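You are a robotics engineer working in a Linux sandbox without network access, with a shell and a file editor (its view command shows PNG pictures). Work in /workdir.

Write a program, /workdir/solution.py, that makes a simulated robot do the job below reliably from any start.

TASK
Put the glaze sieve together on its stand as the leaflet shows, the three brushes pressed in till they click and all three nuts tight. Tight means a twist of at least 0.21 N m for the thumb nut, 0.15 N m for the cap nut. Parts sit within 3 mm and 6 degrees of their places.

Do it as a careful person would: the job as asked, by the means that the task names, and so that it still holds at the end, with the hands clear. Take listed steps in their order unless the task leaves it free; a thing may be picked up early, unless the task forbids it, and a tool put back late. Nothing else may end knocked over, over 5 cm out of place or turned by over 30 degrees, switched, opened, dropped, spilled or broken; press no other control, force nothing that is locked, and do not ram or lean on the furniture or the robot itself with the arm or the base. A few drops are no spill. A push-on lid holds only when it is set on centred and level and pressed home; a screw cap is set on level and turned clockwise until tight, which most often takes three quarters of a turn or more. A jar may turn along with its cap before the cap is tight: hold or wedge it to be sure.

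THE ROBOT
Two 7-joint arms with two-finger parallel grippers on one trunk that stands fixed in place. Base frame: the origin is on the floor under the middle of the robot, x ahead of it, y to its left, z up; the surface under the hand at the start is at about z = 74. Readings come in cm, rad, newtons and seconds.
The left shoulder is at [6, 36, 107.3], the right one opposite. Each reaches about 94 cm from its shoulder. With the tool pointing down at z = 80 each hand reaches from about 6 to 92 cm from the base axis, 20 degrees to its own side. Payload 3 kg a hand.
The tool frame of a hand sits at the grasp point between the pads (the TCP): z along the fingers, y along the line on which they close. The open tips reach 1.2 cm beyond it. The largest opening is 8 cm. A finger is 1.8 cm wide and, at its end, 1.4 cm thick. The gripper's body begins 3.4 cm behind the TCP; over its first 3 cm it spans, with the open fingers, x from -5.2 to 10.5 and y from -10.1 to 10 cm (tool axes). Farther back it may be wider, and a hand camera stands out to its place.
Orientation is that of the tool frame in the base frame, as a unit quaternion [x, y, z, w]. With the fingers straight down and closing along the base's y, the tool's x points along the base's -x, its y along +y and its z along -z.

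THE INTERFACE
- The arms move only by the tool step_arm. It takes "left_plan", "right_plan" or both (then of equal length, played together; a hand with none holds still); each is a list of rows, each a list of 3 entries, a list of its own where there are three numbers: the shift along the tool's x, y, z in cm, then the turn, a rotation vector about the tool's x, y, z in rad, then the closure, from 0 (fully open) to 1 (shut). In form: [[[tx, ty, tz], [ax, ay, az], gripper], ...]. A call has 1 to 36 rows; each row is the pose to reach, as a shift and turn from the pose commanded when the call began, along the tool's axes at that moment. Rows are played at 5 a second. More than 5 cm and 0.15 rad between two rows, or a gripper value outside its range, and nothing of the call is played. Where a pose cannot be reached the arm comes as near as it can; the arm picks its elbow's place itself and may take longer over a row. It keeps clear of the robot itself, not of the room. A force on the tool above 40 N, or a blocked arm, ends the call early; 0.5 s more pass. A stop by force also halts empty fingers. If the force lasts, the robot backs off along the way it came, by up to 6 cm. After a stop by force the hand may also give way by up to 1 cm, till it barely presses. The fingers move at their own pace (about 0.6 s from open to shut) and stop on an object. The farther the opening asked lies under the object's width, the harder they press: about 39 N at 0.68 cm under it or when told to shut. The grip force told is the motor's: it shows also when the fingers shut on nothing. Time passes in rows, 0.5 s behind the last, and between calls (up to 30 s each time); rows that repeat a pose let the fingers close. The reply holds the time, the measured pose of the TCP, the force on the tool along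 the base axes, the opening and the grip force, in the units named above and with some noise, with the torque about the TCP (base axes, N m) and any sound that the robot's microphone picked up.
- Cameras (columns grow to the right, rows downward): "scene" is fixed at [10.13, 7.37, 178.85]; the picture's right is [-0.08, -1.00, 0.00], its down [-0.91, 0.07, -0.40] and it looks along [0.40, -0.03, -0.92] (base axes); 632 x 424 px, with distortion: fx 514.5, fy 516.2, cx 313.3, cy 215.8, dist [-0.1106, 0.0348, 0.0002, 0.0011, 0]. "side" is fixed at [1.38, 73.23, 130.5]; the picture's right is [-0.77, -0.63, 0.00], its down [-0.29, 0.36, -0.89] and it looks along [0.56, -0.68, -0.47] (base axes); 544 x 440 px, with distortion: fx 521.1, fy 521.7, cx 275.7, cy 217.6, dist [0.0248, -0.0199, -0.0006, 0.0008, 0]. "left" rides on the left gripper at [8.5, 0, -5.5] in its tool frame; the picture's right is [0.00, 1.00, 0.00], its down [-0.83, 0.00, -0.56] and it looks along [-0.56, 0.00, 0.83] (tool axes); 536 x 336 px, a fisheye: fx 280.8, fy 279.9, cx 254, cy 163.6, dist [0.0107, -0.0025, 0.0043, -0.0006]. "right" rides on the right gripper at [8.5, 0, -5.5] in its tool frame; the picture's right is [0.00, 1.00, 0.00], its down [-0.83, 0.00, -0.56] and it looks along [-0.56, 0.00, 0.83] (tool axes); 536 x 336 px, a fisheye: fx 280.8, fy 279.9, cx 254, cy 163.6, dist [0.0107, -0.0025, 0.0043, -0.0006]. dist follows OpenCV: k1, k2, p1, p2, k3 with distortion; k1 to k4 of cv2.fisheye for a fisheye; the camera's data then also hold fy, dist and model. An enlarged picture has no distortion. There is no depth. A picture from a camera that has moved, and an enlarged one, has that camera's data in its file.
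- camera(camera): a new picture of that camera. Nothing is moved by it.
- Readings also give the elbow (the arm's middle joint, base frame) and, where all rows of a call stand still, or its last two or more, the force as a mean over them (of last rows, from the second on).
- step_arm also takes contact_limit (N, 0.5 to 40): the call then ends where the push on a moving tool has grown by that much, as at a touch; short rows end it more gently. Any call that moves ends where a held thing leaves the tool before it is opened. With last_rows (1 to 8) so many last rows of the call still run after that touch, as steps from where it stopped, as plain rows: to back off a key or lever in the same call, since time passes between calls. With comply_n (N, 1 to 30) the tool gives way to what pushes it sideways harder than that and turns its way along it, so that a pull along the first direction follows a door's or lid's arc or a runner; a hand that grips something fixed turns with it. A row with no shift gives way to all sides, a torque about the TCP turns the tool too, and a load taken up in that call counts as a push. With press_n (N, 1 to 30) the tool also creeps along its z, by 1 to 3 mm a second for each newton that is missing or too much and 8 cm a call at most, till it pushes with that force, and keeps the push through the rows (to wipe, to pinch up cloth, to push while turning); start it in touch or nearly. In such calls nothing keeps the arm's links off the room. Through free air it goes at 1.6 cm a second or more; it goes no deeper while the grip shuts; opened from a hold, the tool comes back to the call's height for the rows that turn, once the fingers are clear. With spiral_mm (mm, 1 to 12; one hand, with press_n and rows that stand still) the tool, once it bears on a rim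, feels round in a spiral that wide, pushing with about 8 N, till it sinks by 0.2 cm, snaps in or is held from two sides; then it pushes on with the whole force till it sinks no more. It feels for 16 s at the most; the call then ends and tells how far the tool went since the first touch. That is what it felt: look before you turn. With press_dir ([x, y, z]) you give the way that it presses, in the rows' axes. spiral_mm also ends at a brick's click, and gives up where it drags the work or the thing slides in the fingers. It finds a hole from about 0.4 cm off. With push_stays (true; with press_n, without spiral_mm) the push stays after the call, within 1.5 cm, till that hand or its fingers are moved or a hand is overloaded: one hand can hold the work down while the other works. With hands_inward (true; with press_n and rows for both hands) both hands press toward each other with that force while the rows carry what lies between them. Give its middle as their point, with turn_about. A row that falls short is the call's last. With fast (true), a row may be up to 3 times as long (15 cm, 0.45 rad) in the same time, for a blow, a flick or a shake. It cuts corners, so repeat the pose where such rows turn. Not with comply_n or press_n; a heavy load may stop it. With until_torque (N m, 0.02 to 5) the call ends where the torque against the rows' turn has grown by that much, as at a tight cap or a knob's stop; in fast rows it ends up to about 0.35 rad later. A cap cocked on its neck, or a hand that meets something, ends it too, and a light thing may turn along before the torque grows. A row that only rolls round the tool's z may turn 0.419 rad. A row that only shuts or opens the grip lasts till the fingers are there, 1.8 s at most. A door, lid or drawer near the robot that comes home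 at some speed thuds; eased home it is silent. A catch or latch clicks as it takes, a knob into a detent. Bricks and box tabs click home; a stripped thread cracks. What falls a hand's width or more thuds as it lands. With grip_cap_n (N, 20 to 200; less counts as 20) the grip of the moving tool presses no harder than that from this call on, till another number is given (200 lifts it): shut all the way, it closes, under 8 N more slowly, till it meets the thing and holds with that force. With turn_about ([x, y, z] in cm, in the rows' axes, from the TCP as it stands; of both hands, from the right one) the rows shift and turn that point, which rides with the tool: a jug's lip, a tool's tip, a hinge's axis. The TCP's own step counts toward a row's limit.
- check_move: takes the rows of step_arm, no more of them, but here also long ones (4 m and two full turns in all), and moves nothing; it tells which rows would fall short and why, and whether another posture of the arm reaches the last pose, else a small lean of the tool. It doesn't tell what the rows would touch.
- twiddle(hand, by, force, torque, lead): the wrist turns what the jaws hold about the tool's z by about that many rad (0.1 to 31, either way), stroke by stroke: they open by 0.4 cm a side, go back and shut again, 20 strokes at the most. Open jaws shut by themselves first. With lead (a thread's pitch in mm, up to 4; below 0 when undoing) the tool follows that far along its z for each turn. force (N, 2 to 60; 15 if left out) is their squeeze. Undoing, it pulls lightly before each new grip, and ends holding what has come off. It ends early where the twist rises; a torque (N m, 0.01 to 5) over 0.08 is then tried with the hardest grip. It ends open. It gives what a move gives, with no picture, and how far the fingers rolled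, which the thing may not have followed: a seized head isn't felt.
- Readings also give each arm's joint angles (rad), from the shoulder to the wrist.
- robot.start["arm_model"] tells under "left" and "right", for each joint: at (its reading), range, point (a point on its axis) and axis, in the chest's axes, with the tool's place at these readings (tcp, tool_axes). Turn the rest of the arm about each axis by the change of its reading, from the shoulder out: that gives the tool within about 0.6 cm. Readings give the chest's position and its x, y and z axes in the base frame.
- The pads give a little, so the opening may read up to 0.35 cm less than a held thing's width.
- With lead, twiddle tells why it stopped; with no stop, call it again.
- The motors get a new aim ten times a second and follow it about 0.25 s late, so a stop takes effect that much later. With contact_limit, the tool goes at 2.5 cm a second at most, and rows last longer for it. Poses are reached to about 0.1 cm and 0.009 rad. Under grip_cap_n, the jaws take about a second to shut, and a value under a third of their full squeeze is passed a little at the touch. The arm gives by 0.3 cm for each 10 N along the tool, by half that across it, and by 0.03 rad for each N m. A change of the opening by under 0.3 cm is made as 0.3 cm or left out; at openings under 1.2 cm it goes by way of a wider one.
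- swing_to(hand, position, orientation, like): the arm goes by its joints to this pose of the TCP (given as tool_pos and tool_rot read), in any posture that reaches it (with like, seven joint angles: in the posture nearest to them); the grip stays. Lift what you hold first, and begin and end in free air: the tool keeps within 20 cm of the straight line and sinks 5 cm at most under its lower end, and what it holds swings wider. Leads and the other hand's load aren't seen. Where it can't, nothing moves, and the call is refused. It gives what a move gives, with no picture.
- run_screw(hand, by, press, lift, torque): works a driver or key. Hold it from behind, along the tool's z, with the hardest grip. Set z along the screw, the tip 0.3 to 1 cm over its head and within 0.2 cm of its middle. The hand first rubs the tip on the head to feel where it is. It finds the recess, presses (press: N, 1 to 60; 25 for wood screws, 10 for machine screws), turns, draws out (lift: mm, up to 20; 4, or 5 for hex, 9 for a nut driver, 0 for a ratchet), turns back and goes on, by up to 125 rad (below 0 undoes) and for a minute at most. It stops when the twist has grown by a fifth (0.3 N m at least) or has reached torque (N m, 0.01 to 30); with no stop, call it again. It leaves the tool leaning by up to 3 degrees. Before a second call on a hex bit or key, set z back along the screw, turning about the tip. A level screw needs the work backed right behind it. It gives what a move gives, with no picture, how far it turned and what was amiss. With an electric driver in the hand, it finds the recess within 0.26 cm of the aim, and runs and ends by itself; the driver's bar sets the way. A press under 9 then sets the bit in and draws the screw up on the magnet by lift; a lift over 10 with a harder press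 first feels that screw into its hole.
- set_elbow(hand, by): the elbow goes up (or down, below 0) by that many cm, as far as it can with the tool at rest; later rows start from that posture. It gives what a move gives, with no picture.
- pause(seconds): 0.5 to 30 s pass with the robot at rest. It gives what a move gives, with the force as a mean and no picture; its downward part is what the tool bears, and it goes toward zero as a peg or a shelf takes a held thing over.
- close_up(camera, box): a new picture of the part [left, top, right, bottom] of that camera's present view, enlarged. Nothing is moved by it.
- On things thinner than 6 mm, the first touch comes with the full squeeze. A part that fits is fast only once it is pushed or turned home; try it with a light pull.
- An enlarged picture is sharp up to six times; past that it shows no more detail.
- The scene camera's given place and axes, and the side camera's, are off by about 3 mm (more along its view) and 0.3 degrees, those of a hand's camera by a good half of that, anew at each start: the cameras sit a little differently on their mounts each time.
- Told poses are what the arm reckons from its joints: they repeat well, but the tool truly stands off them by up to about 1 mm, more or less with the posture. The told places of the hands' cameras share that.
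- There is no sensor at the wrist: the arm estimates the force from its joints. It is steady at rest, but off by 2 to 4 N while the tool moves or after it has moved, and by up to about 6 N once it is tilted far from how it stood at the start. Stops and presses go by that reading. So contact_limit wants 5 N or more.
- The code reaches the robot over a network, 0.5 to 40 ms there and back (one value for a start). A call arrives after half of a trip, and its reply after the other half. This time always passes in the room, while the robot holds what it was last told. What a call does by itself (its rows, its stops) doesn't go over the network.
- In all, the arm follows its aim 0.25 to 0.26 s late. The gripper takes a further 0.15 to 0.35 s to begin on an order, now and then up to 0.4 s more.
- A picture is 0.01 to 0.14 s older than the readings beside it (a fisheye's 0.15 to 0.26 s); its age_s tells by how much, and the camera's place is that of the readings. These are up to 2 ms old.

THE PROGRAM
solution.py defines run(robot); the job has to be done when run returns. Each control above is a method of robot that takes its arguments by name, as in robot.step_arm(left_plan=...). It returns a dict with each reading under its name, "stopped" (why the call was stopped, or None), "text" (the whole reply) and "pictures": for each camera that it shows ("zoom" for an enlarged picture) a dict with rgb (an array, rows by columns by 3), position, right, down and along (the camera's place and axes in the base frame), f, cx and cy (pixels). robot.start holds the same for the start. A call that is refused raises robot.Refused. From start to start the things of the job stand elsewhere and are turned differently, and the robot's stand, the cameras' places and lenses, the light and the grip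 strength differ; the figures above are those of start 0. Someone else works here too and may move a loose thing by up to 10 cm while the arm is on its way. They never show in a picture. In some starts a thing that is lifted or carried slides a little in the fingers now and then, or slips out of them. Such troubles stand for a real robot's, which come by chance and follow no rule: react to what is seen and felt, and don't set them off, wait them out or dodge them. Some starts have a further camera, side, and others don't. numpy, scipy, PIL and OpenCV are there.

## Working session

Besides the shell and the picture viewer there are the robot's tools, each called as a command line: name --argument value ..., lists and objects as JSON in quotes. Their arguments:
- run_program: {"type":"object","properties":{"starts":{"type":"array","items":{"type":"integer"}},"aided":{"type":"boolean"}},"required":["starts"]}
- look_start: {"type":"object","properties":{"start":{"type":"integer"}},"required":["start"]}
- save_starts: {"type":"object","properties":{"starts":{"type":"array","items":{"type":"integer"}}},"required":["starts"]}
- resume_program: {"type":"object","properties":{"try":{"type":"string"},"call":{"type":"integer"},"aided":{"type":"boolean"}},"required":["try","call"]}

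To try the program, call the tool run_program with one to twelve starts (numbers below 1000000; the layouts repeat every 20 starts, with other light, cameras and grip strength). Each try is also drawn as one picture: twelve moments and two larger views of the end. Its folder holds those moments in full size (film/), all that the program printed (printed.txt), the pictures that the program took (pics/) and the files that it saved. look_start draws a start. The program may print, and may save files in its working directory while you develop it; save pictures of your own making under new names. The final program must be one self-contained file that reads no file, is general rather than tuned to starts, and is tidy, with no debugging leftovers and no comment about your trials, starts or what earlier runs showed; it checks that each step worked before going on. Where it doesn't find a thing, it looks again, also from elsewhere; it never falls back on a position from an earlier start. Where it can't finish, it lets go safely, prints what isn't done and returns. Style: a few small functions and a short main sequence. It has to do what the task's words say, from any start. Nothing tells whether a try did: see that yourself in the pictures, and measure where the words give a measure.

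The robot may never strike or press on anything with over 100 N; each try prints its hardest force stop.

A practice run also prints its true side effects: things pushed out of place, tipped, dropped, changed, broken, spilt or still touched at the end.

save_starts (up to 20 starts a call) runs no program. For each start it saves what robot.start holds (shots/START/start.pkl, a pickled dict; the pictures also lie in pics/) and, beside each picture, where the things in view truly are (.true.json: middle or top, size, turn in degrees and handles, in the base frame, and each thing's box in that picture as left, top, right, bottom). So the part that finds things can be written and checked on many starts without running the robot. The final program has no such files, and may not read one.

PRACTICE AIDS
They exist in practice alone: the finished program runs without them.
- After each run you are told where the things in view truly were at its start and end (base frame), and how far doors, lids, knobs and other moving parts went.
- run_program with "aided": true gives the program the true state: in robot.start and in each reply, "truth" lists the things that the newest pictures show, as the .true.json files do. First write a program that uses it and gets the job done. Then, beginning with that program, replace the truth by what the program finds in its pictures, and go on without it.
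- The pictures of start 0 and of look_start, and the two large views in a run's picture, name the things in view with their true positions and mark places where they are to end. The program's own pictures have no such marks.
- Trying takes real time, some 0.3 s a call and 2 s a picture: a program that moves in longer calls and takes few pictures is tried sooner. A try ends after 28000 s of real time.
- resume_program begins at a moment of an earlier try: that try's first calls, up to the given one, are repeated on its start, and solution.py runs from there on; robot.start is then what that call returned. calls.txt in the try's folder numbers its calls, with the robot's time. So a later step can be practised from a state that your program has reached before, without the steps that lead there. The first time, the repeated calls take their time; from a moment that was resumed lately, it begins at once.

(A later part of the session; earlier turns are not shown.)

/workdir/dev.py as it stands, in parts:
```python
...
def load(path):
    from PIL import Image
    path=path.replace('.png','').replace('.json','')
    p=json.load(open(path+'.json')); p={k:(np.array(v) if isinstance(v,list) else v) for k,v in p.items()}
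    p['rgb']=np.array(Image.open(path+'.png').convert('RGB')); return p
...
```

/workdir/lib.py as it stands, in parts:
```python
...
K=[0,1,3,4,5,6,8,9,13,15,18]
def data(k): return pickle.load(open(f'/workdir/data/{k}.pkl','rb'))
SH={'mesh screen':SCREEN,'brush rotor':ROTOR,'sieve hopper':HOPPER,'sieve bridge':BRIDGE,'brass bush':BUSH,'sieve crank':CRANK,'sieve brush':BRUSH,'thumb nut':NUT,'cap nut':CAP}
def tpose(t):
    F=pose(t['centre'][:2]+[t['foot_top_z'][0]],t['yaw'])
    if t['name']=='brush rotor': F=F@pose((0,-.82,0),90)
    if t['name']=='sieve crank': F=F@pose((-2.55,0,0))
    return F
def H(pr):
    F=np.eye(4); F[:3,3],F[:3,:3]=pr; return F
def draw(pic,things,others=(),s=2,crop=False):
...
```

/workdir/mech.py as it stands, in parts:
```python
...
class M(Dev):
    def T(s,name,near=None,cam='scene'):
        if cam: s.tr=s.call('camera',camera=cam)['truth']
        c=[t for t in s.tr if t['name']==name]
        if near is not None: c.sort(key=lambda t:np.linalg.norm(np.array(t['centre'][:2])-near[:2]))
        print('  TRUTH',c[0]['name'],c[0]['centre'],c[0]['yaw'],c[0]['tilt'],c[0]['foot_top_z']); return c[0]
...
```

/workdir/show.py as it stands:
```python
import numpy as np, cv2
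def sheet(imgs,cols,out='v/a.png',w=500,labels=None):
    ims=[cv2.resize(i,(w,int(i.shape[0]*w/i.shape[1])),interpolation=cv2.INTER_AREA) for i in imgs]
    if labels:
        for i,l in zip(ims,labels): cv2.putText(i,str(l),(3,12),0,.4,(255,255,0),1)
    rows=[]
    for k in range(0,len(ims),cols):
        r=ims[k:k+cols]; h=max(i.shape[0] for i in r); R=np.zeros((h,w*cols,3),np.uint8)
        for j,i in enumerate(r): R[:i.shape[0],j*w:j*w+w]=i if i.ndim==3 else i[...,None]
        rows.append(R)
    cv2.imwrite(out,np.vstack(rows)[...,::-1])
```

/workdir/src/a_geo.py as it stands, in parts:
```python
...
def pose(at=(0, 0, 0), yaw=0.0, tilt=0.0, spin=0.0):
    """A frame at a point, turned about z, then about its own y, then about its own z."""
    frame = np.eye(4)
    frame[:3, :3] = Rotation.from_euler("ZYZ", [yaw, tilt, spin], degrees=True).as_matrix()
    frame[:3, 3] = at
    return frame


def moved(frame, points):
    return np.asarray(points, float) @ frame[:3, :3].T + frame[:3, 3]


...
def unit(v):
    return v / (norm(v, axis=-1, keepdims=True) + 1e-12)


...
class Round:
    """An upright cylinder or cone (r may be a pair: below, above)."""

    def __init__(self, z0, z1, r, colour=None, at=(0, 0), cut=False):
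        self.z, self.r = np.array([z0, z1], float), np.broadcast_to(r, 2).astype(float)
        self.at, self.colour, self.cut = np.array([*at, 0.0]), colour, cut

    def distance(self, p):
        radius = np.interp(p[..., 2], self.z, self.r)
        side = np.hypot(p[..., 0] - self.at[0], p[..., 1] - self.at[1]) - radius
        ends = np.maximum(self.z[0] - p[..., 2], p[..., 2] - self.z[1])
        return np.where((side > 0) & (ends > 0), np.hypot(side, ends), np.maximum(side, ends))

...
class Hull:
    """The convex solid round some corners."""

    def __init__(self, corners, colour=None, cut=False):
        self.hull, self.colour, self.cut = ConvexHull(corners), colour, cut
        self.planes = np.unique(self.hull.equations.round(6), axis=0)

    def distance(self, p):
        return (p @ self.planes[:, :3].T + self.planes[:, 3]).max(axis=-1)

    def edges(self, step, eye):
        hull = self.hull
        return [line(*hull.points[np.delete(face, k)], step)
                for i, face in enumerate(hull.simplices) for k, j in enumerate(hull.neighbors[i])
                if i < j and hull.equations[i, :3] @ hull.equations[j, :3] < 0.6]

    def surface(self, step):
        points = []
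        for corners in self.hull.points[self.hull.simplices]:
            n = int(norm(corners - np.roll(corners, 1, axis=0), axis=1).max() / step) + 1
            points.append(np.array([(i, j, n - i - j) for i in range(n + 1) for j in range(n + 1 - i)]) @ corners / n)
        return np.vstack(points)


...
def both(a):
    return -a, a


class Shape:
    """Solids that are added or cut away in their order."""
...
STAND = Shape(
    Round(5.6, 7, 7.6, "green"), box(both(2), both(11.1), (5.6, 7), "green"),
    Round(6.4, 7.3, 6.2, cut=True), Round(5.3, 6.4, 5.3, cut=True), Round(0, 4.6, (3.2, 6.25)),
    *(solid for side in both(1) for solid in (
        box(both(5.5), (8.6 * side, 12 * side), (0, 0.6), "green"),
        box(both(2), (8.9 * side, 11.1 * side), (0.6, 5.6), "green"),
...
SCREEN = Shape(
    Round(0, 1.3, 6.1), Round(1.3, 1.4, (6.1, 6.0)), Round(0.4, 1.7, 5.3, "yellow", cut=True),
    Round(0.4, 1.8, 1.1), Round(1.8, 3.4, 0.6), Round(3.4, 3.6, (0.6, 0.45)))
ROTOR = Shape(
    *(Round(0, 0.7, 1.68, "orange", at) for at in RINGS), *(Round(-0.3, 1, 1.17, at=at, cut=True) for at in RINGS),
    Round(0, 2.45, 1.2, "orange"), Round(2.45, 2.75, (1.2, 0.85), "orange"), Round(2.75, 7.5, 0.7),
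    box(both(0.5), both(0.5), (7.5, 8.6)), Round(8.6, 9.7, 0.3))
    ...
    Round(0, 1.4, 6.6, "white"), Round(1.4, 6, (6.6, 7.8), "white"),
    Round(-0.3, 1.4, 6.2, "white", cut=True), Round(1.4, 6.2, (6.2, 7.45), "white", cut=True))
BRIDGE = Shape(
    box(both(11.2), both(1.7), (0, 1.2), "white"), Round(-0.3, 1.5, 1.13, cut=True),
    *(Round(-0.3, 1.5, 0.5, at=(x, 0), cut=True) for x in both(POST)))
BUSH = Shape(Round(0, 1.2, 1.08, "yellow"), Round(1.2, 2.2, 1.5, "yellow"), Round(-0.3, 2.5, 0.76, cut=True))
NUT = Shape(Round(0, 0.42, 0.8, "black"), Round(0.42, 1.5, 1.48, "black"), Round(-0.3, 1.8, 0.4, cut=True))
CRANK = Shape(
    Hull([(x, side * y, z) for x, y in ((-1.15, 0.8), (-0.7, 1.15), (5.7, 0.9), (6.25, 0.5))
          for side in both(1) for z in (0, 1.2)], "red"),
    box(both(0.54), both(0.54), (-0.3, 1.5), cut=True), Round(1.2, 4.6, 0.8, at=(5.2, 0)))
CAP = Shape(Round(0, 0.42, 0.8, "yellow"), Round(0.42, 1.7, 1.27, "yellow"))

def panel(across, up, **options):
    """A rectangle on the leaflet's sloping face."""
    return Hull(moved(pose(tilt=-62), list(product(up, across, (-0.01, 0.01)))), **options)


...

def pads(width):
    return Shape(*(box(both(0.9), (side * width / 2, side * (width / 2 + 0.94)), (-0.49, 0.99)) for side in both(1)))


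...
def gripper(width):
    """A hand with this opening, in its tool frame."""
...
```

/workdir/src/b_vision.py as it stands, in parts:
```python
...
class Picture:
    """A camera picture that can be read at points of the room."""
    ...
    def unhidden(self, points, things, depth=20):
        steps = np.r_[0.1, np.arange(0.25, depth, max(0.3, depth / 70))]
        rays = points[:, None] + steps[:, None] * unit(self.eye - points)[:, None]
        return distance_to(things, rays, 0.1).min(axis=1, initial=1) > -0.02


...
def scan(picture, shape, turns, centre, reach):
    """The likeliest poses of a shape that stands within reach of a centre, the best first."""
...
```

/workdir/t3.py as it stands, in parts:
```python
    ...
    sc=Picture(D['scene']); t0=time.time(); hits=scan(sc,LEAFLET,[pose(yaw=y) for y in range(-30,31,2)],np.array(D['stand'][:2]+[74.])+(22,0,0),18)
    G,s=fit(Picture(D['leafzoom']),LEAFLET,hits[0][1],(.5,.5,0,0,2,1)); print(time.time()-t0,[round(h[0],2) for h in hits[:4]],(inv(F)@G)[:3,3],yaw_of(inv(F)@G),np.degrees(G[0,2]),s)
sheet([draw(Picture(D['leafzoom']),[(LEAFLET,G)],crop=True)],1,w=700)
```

View /workdir/v/a.png

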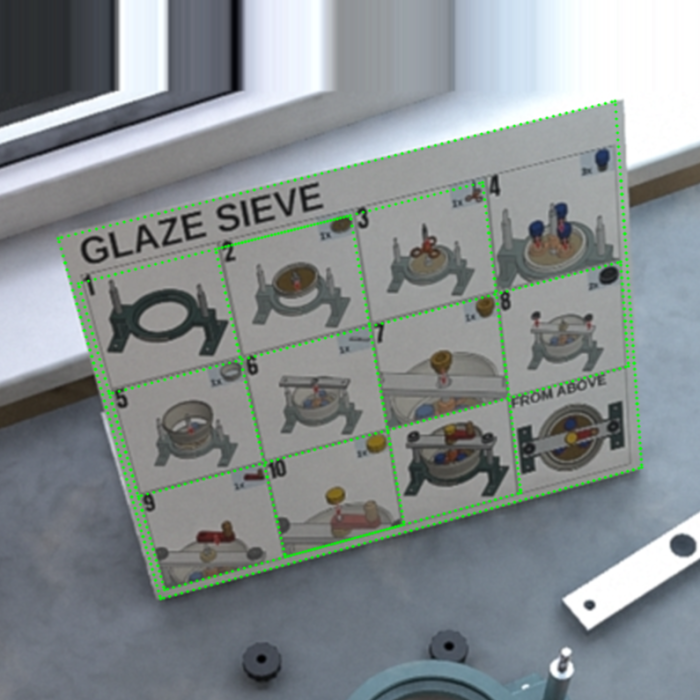

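```bash
cd /workdir && python3 - <<'E'
s=open('src/a_geo.py').read()
a=s.index('def panel'); b=s.index('def pads')
s=s[:a]+'''def panel(across, up):
    """The wedge under a rectangle of the leaflet's sloping face."""
    face = moved(pose(tilt=-55), list(product(up, across, [0])))
    return Hull(np.r_[face, face * (1, 1, 0)])


LEAFLET = Shape(panel(both(21), (0, 29.7)), panel(both(10.25), (0.7, 26.3)), panel((0, 20.5), (0.7, 26.3)),
                panel(both(20.5), (9.2, 17.8)))


'''+s[b:]
s=s.replace('(-0.49, 0.99)','(-0.47, 1.01)')
open('src/a_geo.py','w').write(s)
E
cat > t4.py <<'E'
from lib import *
PER={'brush rotor':120,'sieve bridge':180,'sieve crank':360}
def turns(sh,per): return [pose(yaw=y)@pose(-sh.middle*(1,1,0)) for y in (np.arange(0,per,35/sh.radius) if per else [0])]
for k in K[int(sys.argv[1])::2]:
    D=data(k); T=D['stand']; sc=Picture(D['scene']); S=np.array(T[:2]+[74.]); t0=time.time()
    hits=scan(sc,LEAFLET,[pose(yaw=y) for y in range(-30,31,2)],S+(22,0,0),18); fs=[fit(Picture(D['leafzoom']),LEAFLET,h[1],(.4,.4,0,0,0,1)) for h in hits[:3]]
    o='%d leaf %s %s\n'%(k,np.array([h[0] for h in hits[:3]]),np.array([f[1] for f in fs])); W=[(LEAFLET,fs[0][0]),(STAND,pose(S,T[2]))]
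    for n,sh in SH.items():
        hits=scan(sc,sh,turns(sh,PER.get(n,0)),S,55); hits=[h for h in hits if sc.unhidden(moved(h[1],[sh.middle]),W,30)[0]]
        tr=[(tpose(t),z) for t,z in zip(D['truth'],D['zoom']) if t['name']==n]
        d=lambda h,F:norm(moved(h[1],sh.middle)-moved(F,sh.middle))
        good=[max([h[0] for h in hits if d(h,F)<2.3]+[0]) for F,z in tr]; bad=max([h[0] for h in hits if all(d(h,F)>2.3 for F,z in tr)]+[0])
        zs=[]
        for F,z in tr:
            z=Picture(z); hh=scan(z,sh,turns(sh,PER.get(n,0)),np.r_[moved(F,sh.middle)[:2],74],2); zs+=[hh[0][0],fit(z,sh,hh[0][1],(.2,.2,0,0,0,3))[1]] if hh else [0,0]
        o+=' %s %s/%d%s'%(n.replace('sieve ','').replace('brass ','')[:7],','.join('%d'%(100*g) for g in good),100*bad,str(np.int32(np.array(zs)*100)))
    print(o,'%.0fs'%(time.time()-t0))
E
python3 t4.py 0 > /tmp/o0 & python3 t4.py 1 > /tmp/o1; wait; cat /tmp/o0 /tmp/o1
```

```text
0 leaf [0.41 0.35 0.31] [0.71 0.64 0.7 ]
 mesh sc 74/18[84 80] brush r 46/14[51 79] hopper 61/36[76 72] bridge 74/68[73 96] bush 74/73[75 83] crank 57/8[65 69] brush 58,57,55/0[65 82 70 81 70 81] thumb n 73,64/46[69 41 62 37] cap nut 82/74[87 70] 33s
3 leaf [0.38 0.31 0.31] [0.71 0.6  0.65]
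 mesh sc 80/0[86 73] brush r 47/16[51 77] hopper 56/39[75 60] bridge 75/60[77 92] bush 74/86[79 85] crank 44/8[60 70] brush 75,69,63/10[81 86 81 88 70 80] thumb n 66,65/44[69 35 62 43] cap nut 90/69[91 59] 41s
5 leaf [0.41 0.35 0.27] [0.6  0.48 0.52]
 mesh sc 70/8[80 79] brush r 34/21[57 80] hopper 59/34[76 66] bridge 90/46[88 84] bush 71/72[92 77] crank 50/0[59 66] brush 65,62,62/8[82 86 80 81 71 84] thumb n 77,79/42[70 65 70 67] cap nut 82/71[87 65] 35s
8 leaf [0.41 0.28 0.27] [0.64 0.56 0.46]
 mesh sc 81/0[87 68] brush r 33/21[51 73] hopper 61/39[81 57] bridge 80/46[85 96] bush 84/86[88 90] crank 42/0[61 65] brush 60,70,65/8[74 81 85 86 75 82] thumb n 57,73/40[69 36 64 69] cap nut 87/74[92 61] 39s
13 leaf [0.45 0.33 0.31] [0.63 0.56 0.64]
 mesh sc 75/0[84 72] brush r 36/16[54 68] hopper 58/40[78 63] bridge 75/58[79 88] bush 82/79[87 86] crank 31/0[45 66] brush 62,60,64/8[72 80 76 79 71 80] thumb n 67,71/42[57 32 64 63] cap nut 86/75[89 68] 39s
18 leaf [0.45 0.33 0.27] [0.67 0.66 0.55]
 mesh sc 71/0[84 73] brush r 41/13[49 69] hopper 64/40[70 62] bridge 75/53[75 86] bush 85/80[87 83] crank 44/8[55 70] brush 66,61,73/8[71 78 71 79 81 82] thumb n 78,51/40[65 38 40 64] cap nut 84/78[90 64] 13s
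1 leaf [0.46 0.33 0.29] [0.66 0.64 0.48]
 mesh sc 72/8[86 76] brush r 38/13[47 68] hopper 63/38[80 68] bridge 70/56[77 80] bush 93/82[89 87] crank 49/12[57 68] brush 65,62,63/8[80 88 83 84 75 83] thumb n 18,80/38[68 67 70 68] cap nut 84/80[93 59] 32s
4 leaf [0.38 0.33 0.31] [0.68 0.68 0.57]
 mesh sc 78/0[85 75] brush r 43/13[51 77] hopper 49/38[74 68] bridge 77/55[74 81] bush 76/77[81 84] crank 50/0[55 76] brush 65,70,68/0[77 85 78 82 72 79] thumb n 68,69/34[69 35 64 68] cap nut 80/72[89 67] 39s
6 leaf [0.3  0.25 0.19] [0.57 0.48 0.26]
 mesh sc 85/0[87 69] brush r 39/13[50 75] hopper 70/39[85 69] bridge 77/76[85 72] bush 78/83[86 86] crank 60/16[69 63] brush 70,73,68/8[85 81 83 87 87 86] thumb n 85,84/38[72 68 71 67] cap nut 89/70[93 64] 37s
9 leaf [0.45 0.42 0.35] [0.67 0.67 0.61]
 mesh sc 72/0[85 75] brush r 43/19[51 74] hopper 58/37[76 60] bridge 73/55[76 89] bush 75/78[76 81] crank 45/8[57 67] brush 64,69,55/0[72 80 71 77 70 79] thumb n 68,70/39[66 41 71 47] cap nut 81/72[88 68] 38s
15 leaf [0.36 0.33 0.33] [0.67 0.67 0.67]
 mesh sc 82/0[85 75] brush r 14/44[54 73] hopper 68/41[79 64] bridge 80/50[75 87] bush 68/80[77 85] crank 61/8[66 67] brush 56,60,64/0[66 83 69 76 74 76] thumb n 70,39/42[68 39 39 54] cap nut 82/68[88 63] 41s
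```

```bash
cd /workdir && cat >> lib.py <<'E'
def calib(k):
    D=data(k); C={}
    for h in ('left','right'):
        e=D[h][1]; F=H(e['pose']); p=Picture(e['zoom']); G,s=fit(p,pads(e['w']),F,(.2,.2,.2,.15,.15,.15),pivot=pose(p.eye)); C[h]=inv(G)@F
    return C
def handpose(d):
    r,dn,al=(np.array(d[k]) for k in ('right','down','along')); a=np.arctan2(.562,.827)
    x=-np.cos(a)*dn-np.sin(a)*al; z=-np.sin(a)*dn+np.cos(a)*al; R=np.c_[x,r,z]; return H((d['position']-R@[8.5,0,-5.5],R))
E
python3 -c "
import pickle; i=pickle.load(open('runs/005_start0/info.pkl','rb')); print(type(i), str(i)[:300])"
cat > t5.py <<'E'
from lib import *
C=calib(0); D=data(0); ims=[]; lab=[]
for n,tn in (('thumb','thumb nut'),('cap','cap nut'),('bush','brass bush'),('brush','sieve brush')):
  for suf in ('_a','_pre'):
    d=load(f'runs/005_start0/{n}{suf}'); F=handpose(d)
    t=min((t for t in D['truth'] if t['name']==tn),key=lambda t:norm(t['centre'][:2]-handpose(load(f'runs/005_start0/{n}_pre'))[:2,3])); h='left' if t['centre'][1]>0 else 'right'
    p=Picture(d,F@C[h]@inv(F)); G,s=fit(p,SH[tn],tpose(t),(.2,.2,.001,0,0,0)); G2,s2=fit(p,SH[tn],tpose(t),(.3,.3,.4,0,0,0)); print(n,suf,h,G[:3,3]-tpose(t)[:3,3],round(s,2),G2[:3,3]-tpose(t)[:3,3],round(s2,2),norm(p.eye-G[:3,3]).round(1))
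    ims.append(draw(p,[(SH[tn],G)],crop=True))
sheet(ims,4,w=380)
E
OMP_NUM_THREADS=1 python3 t5.py
```

```text
<class 'dict'> {'screena': (array([ 31.21,  36.91, 108.12]), array([[ 0.55907149, -0.77460133, -0.29568876],
       [-0.68396092, -0.63244896,  0.36360111],
       [-0.46865396, -0.00103945, -0.88338122]]), 1.14, [{'name': 'mesh screen', 'centre': [30.8, 37.5, 106.7], 'size': [12.2, 12.2, 3.6], 'yaw': 168.0, 'tiltTraceback (most recent call last):
  File "/workdir/t5.py", line 7, in <module>
    p=Picture(d,F@C[h]@inv(F)); G,s=fit(p,SH[tn],tpose(t),(.2,.2,.001,0,0,0)); G2,s2=fit(p,SH[tn],tpose(t),(.3,.3,.4,0,0,0)); print(n,suf,h,G[:3,3]-tpose(t)[:3,3],round(s,2),G2[:3,3]-tpose(t)[:3,3],round(s2,2),norm(p.eye-G[:3,3]).round(1))
                                    ~~~^^^^^^^^^^^^^^^^^^^^^^^^^^^^^^^^^^^^^^
  File "<string>", line 152, in fit
  File "<string>", line 124, in edge_marks
lib.Trouble: it is out of sight
```

View /workdir/v/a.png

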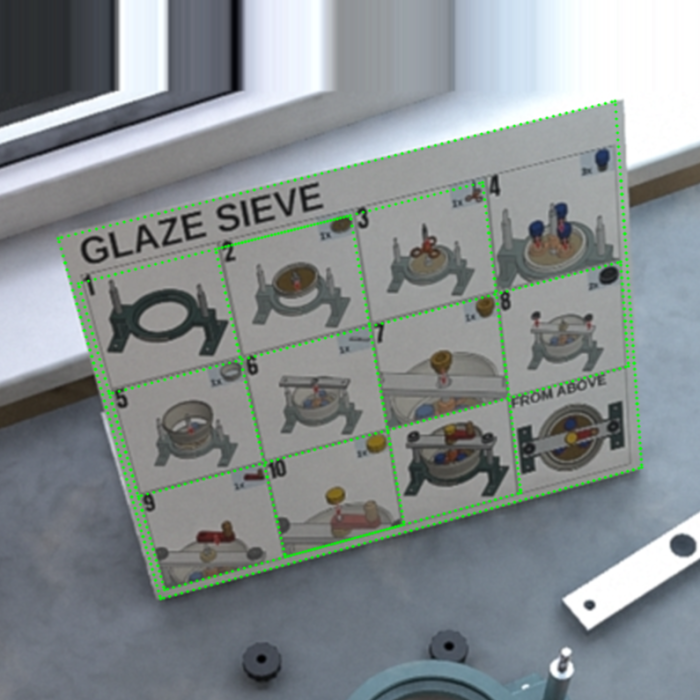

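```bash
cd /workdir && cat > t5.py <<'E'
from lib import *
C=calib(0); D=data(0); ims=[]; lab=[]; info=pickle.load(open('runs/005_start0/info.pkl','rb'))
for n,tn in (('thumb','thumb nut'),('cap','cap nut'),('bush','brass bush'),('brush','sieve brush'),('rotor','brush rotor'),('screen','mesh screen')):
  for suf in ('_pre','_in'):
    d=load(f'runs/005_start0/{n}{suf}'); F=handpose(d)
    t=min((t for t in D['truth'] if t['name']==tn),key=lambda t:norm(t['centre'][:2]-handpose(load(f'runs/005_start0/{n}_pre'))[:2,3])); h='left' if t['centre'][1]>5 else 'right'
    if suf=='_in':
        i=info[n+'a']; T=tpose(min((t for t in i[3] if t['name']==tn),key=lambda t:norm(t['centre']-i[0]))); T=F@inv(F0)@G; T[2,3]=F[2,3]-{'thumb':1.45,'cap':1.5,'bush':2,'brush':3,'rotor':6,'screen':3}[n]
    else: T=tpose(t); F0=F
    p=Picture(d,F@C[h]@inv(F)); o=[(gripper(info[n+'a'][2]),F)] if suf=='_in' else []
    G,s=fit(p,SH[tn],T,(.2,.2,.4,0,0,3*(n=='rotor')),o); print(n,suf,h,(inv(F)@G)[:3,3],(G[2,3]-74).round(2),round(s,2))
    ims.append(draw(p,[(SH[tn],G)],o,crop=True))
sheet(ims,4,w=360)
E
OMP_NUM_THREADS=1 python3 t5.py
```

```text
thumb _pre left [-0.18  0.15  2.73] -0.15 0.76Traceback (most recent call last):
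  File "/workdir/t5.py", line 11, in <module>
    G,s=fit(p,SH[tn],T,(.2,.2,.4,0,0,3*(n=='rotor')),o); print(n,suf,h,(inv(F)@G)[:3,3],(G[2,3]-74).round(2),round(s,2))
        ~~~^^^^^^^^^^^^^^^^^^^^^^^^^^^^^^^^^^^^^^^^^^^^
  File "<string>", line 152, in fit
  File "<string>", line 124, in edge_marks
lib.Trouble: it is out of sight
```

View /workdir/v/a.png

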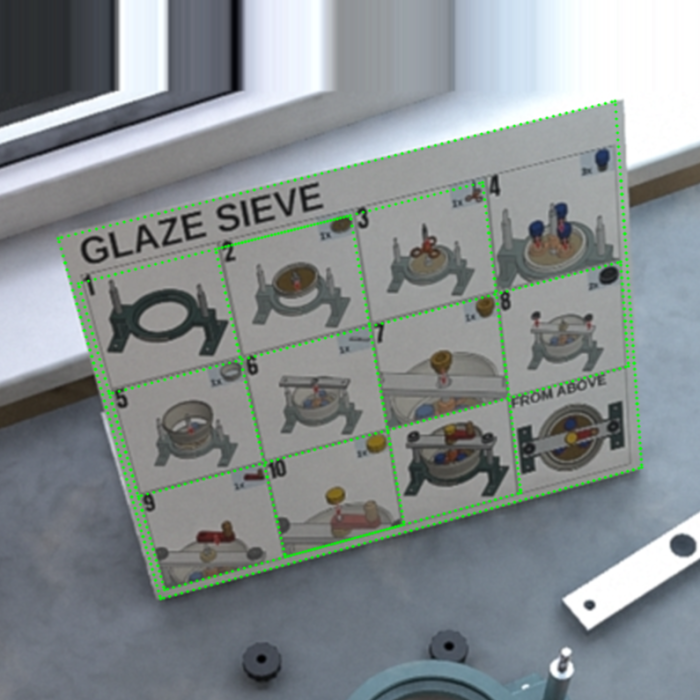

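```bash
cd /workdir && python3 - <<'E'
s=open('src/b_vision.py').read()
s=s.replace('''        rays = points[:, None] + steps[:, None] * unit(self.eye - points)[:, None]
''','''        steps = np.minimum(steps, norm(self.eye - points, axis=1, keepdims=True) - 2)
        rays = points[:, None] + steps[..., None] * unit(self.eye - points)[:, None]
''')
open('src/b_vision.py','w').write(s)
E
OMP_NUM_THREADS=1 python3 t5.py
```

```text
thumb _pre left [-0.18  0.15  2.73] -0.15 0.76
thumb _in left [-0.15  0.1   1.66] 0.91 0.47
cap _pre right [-0.07  0.14  2.31] -0.07 0.8
cap _in right [-0.04  0.19  2.39] -0.13 0.79
bush _pre right [-0.26  0.31  3.03] -0.28 0.76
bush _in right [-0.11  0.14  2.84] -0.16 0.73
brush _pre right [-0.31  0.15  4.12] -0.31 0.79
brush _in right [-0.23  0.14  3.91] -0.28 0.77
rotor _pre right [-0.07  0.17  6.7 ] -0.14 0.72
rotor _in right [-0.25  0.15  6.69] -0.1 0.7
screen _pre left [-0.09  0.24  3.55] -0.05 0.67
screen _in left [0.02 0.1  3.49] -0.03 0.74
```

View /workdir/v/a.png

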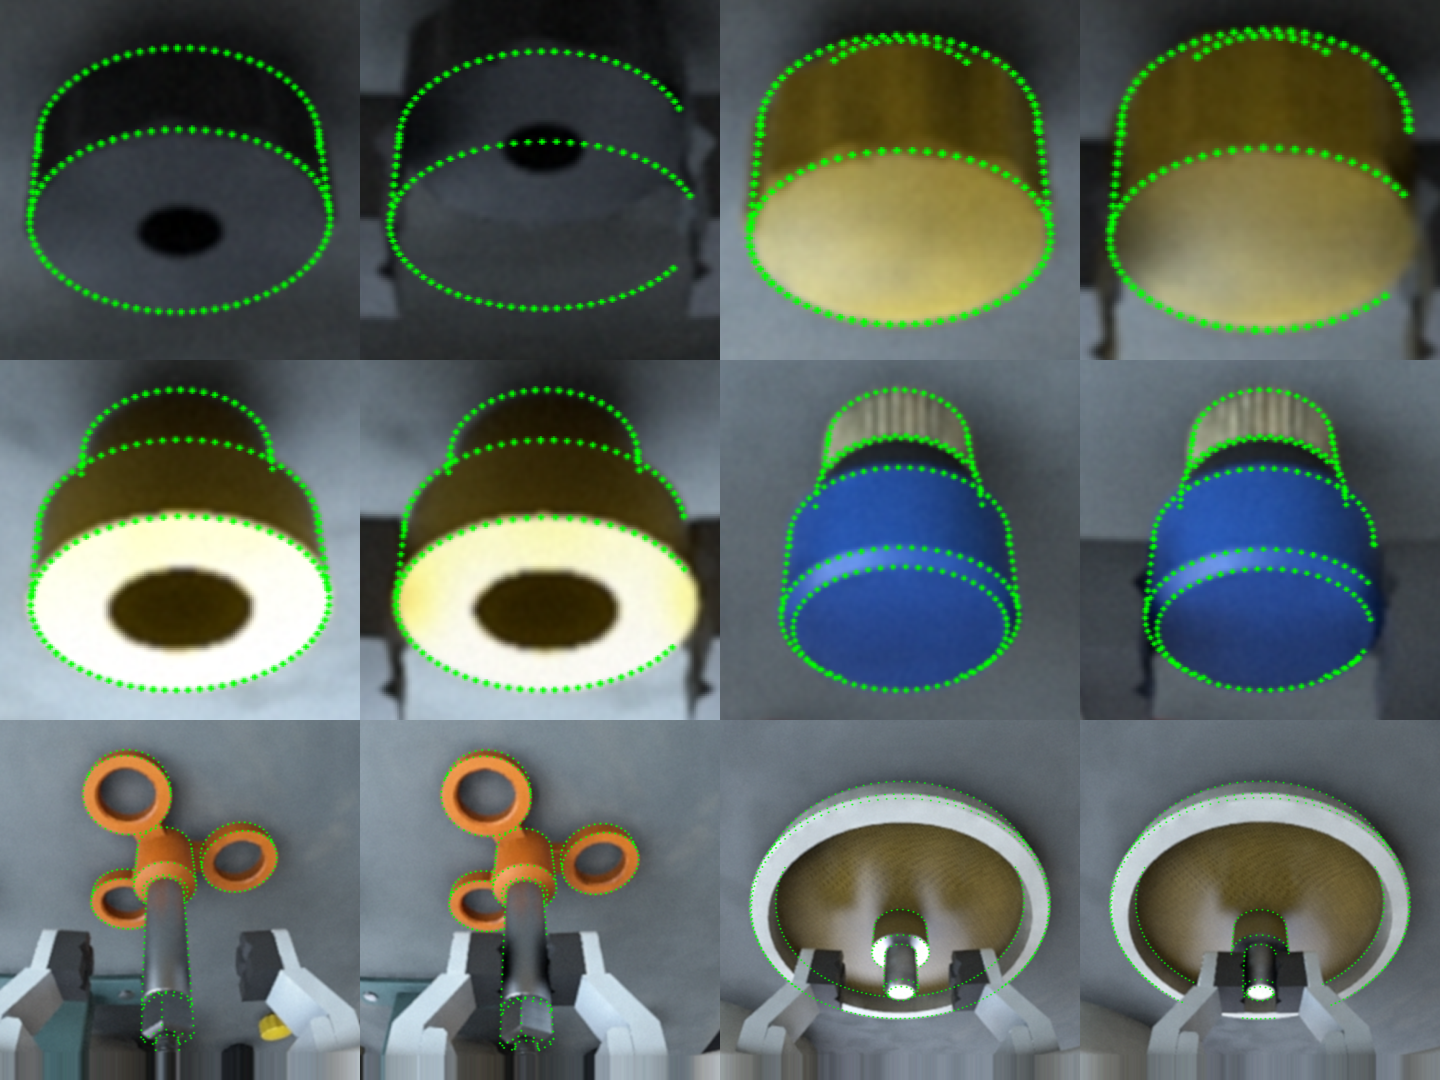

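```bash
cd /workdir && grep -n "left\|right" runs/005_start0/solution.py | tail -8 | cut -c1-420
```

```text
90:        d.move('left',p,R0,g=1,hold=4)
91:        d.cam('left',name+'_in')
92:        d.move('left',[p[0],p[1],103],R0)
93:        d.zoom('left',d.pose('left')[0],4,name+'_hand')
96:            d.move('left',q,R); q,Q=d.pose('left')
97:            d.zoom('side',P,rad,name+'_'+k); info[name+k]=(q,Q,d.last['left_width'],[t for t in d.last['truth']])
98:        d.move('left',[p[0],p[1],103],R0)
99:        d.move('left',p+[0,0,.1],R0,step=3); d.move('left',None,None,g=g0,hold=4); d.move('left',[p[0],p[1],103],R0)
```

```bash
cd /workdir && python3 - <<'E'
s=open('src/a_geo.py').read()
s=s.replace('''    """An upright cylinder or cone (r may be a pair: below, above)."""''','''    """An upright cylinder or cone (r may be a pair: below, above). A cut is open above, and below at the foot."""''')
s=s.replace('''        self.at, self.colour, self.cut = np.array([*at, 0.0]), colour, cut
''','''        self.at, self.colour, self.cut = np.array([*at, 0.0]), colour, cut
        self.bottom, self.top = (z0 or -3, z1 + 3) if cut else (z0, z1)
''')
s=s.replace('np.maximum(self.z[0] - p[..., 2], p[..., 2] - self.z[1])','np.maximum(self.bottom - p[..., 2], p[..., 2] - self.top)')
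s=s.replace('''    """The convex solid round some corners."""''','''    """The convex solid round some corners. A cut goes right through along z."""''')
s=s.replace('''        self.planes = np.unique(self.hull.equations.round(6), axis=0)
''','''        planes = np.unique(self.hull.equations.round(6), axis=0)
        self.planes = planes[planes[:, 2] == 0] if cut else planes
''')
for a,b in (('Round(6.4, 7.3, 6.2, cut=True), Round(5.3, 6.4, 5.3, cut=True)','Round(6.4, 7, 6.2, cut=True), Round(0, 6.4, 5.3, cut=True)'),('Round(0.4, 1.7, 5.3','Round(0.4, 1.4, 5.3'),('Round(-0.3, 1, 1.17','Round(0, 0.7, 1.17'),
 ('Round(-0.3, 1.4, 6.2','Round(0, 1.4, 6.2'),('Round(1.4, 6.2, (6.2, 7.45)','Round(1.4, 6, (6.2, 7.4)'),('Round(-0.3, 1.5, 1.13','Round(0, 1.2, 1.13'),('Round(-0.3, 1.5, 0.5','Round(0, 1.2, 0.5'),('Round(-0.3, 2.5, 0.76','Round(0, 2.2, 0.76'),('Round(-0.3, 1.8, 0.4','Round(0, 1.5, 0.4'),('(-0.3, 1.5), cut','(0, 1.2), cut')):
    assert a in s,a; s=s.replace(a,b)
open('src/a_geo.py','w').write(s)
s=open('t5.py').read()
s=s.replace("h='left' if t['centre'][1]>5 else 'right'","h='left'").replace("T[2,3]=F[2,3]-{'thumb':1.45,'cap':1.5,'bush':2,'brush':3,'rotor':6,'screen':3}[n]","T=G")
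open('t5.py','w').write(s)
E
OMP_NUM_THREADS=1 python3 t5.py; cat > t6.py <<'E'
from lib import *
C=calib(0); ims=[]
def go(name,sh,T,w,spread,h='left',world=False,o=[]):
    d=load(name); F=handpose(d); p=Picture(d,F@C[h]@inv(F)); o=[(gripper(w),F)]+[(a,F@b) for a,b in o]; T=T if world else F@T
    G,s=fit(p,sh,T,spread,o,None if world else F); print(name,(inv(T)@G)[:3,3],Rotation.from_matrix((inv(T)@G)[:3,:3]).as_rotvec(True),round(s,2)); ims.append(draw(p,[(sh,G)],o,crop=True))
ci=inv(pose((.6,0,1.35),0,180))
go('runs/012_start0/cr1',CRANK,ci,2.13,(.1,.05,.3,.5,2,2))
go('runs/012_start0/cr2',CRANK,ci,2.13,(.1,.05,.3,.5,2,2))
go('runs/012_start0/ck0',CRANK,inv(pose((5.2,0,3.9),107,180)),1.67,(.1,.05,.3,.5,2,2))
TIP=Shape(Round(7,7.5,.7),*ROTOR.solids[-2:])
go('runs/012_start0/cr2',TIP,pose((50.68,8,82.2)),2.13,(.1,.1,.01,0,0,5),world=True,o=[(CRANK,ci)])
go('runs/012_start0/cr2',BUSH,pose((50.65,8,87)),2.13,(.1,.1,.01,0,0,0),world=True,o=[(CRANK,ci)])
go('runs/013_start0/ca0',CAP,inv(pose((0,0,1.6),0,180)),2.43,(.1,.05,.3,.5,2,0))
sheet(ims,3,w=480)
E
OMP_NUM_THREADS=1 python3 t6.py
```

```text
thumb _pre left [-0.17  0.15  2.72] -0.14 0.78
thumb _in left [-0.14  0.11  2.75] -0.18 0.74
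cap _pre left [0.01 0.08 2.25] -0.01 0.8
cap _in left [0.04 0.14 2.33] -0.08 0.78
bush _pre left [-0.21  0.25  3.  ] -0.25 0.69
bush _in left [-0.06  0.09  2.81] -0.13 0.64
brush _pre left [-0.23  0.09  4.06] -0.26 0.79
brush _in left [-0.13  0.08  3.84] -0.22 0.79
rotor _pre left [0.02 0.12 6.64] -0.07 0.7
rotor _in left [-0.19  0.09  6.66] -0.07 0.68
screen _pre left [-0.1   0.24  3.56] -0.07 0.68
screen _in left [-0.01  0.11  3.51] -0.04 0.75
runs/012_start0/cr1 [ 0.06  0.11 -0.14] [ 0.04  0.23 -0.75] 0.72
runs/012_start0/cr2 [ 0.04  0.12 -0.13] [ 0.11  0.14 -0.71] 0.81
runs/012_start0/ck0 [-0.11  0.06 -0.16] [1.86 0.99 0.79] 0.69
runs/012_start0/cr2 [ 0.02 -0.11 -0.  ] [ 0.    0.   -0.16] 0.67
runs/012_start0/cr2 [-0.02 -0.08 -0.  ] [0. 0. 0.] 0.77
runs/013_start0/ca0 [-0.02  0.11 -0.2 ] [0.02 0.67 0.  ] 0.79
```

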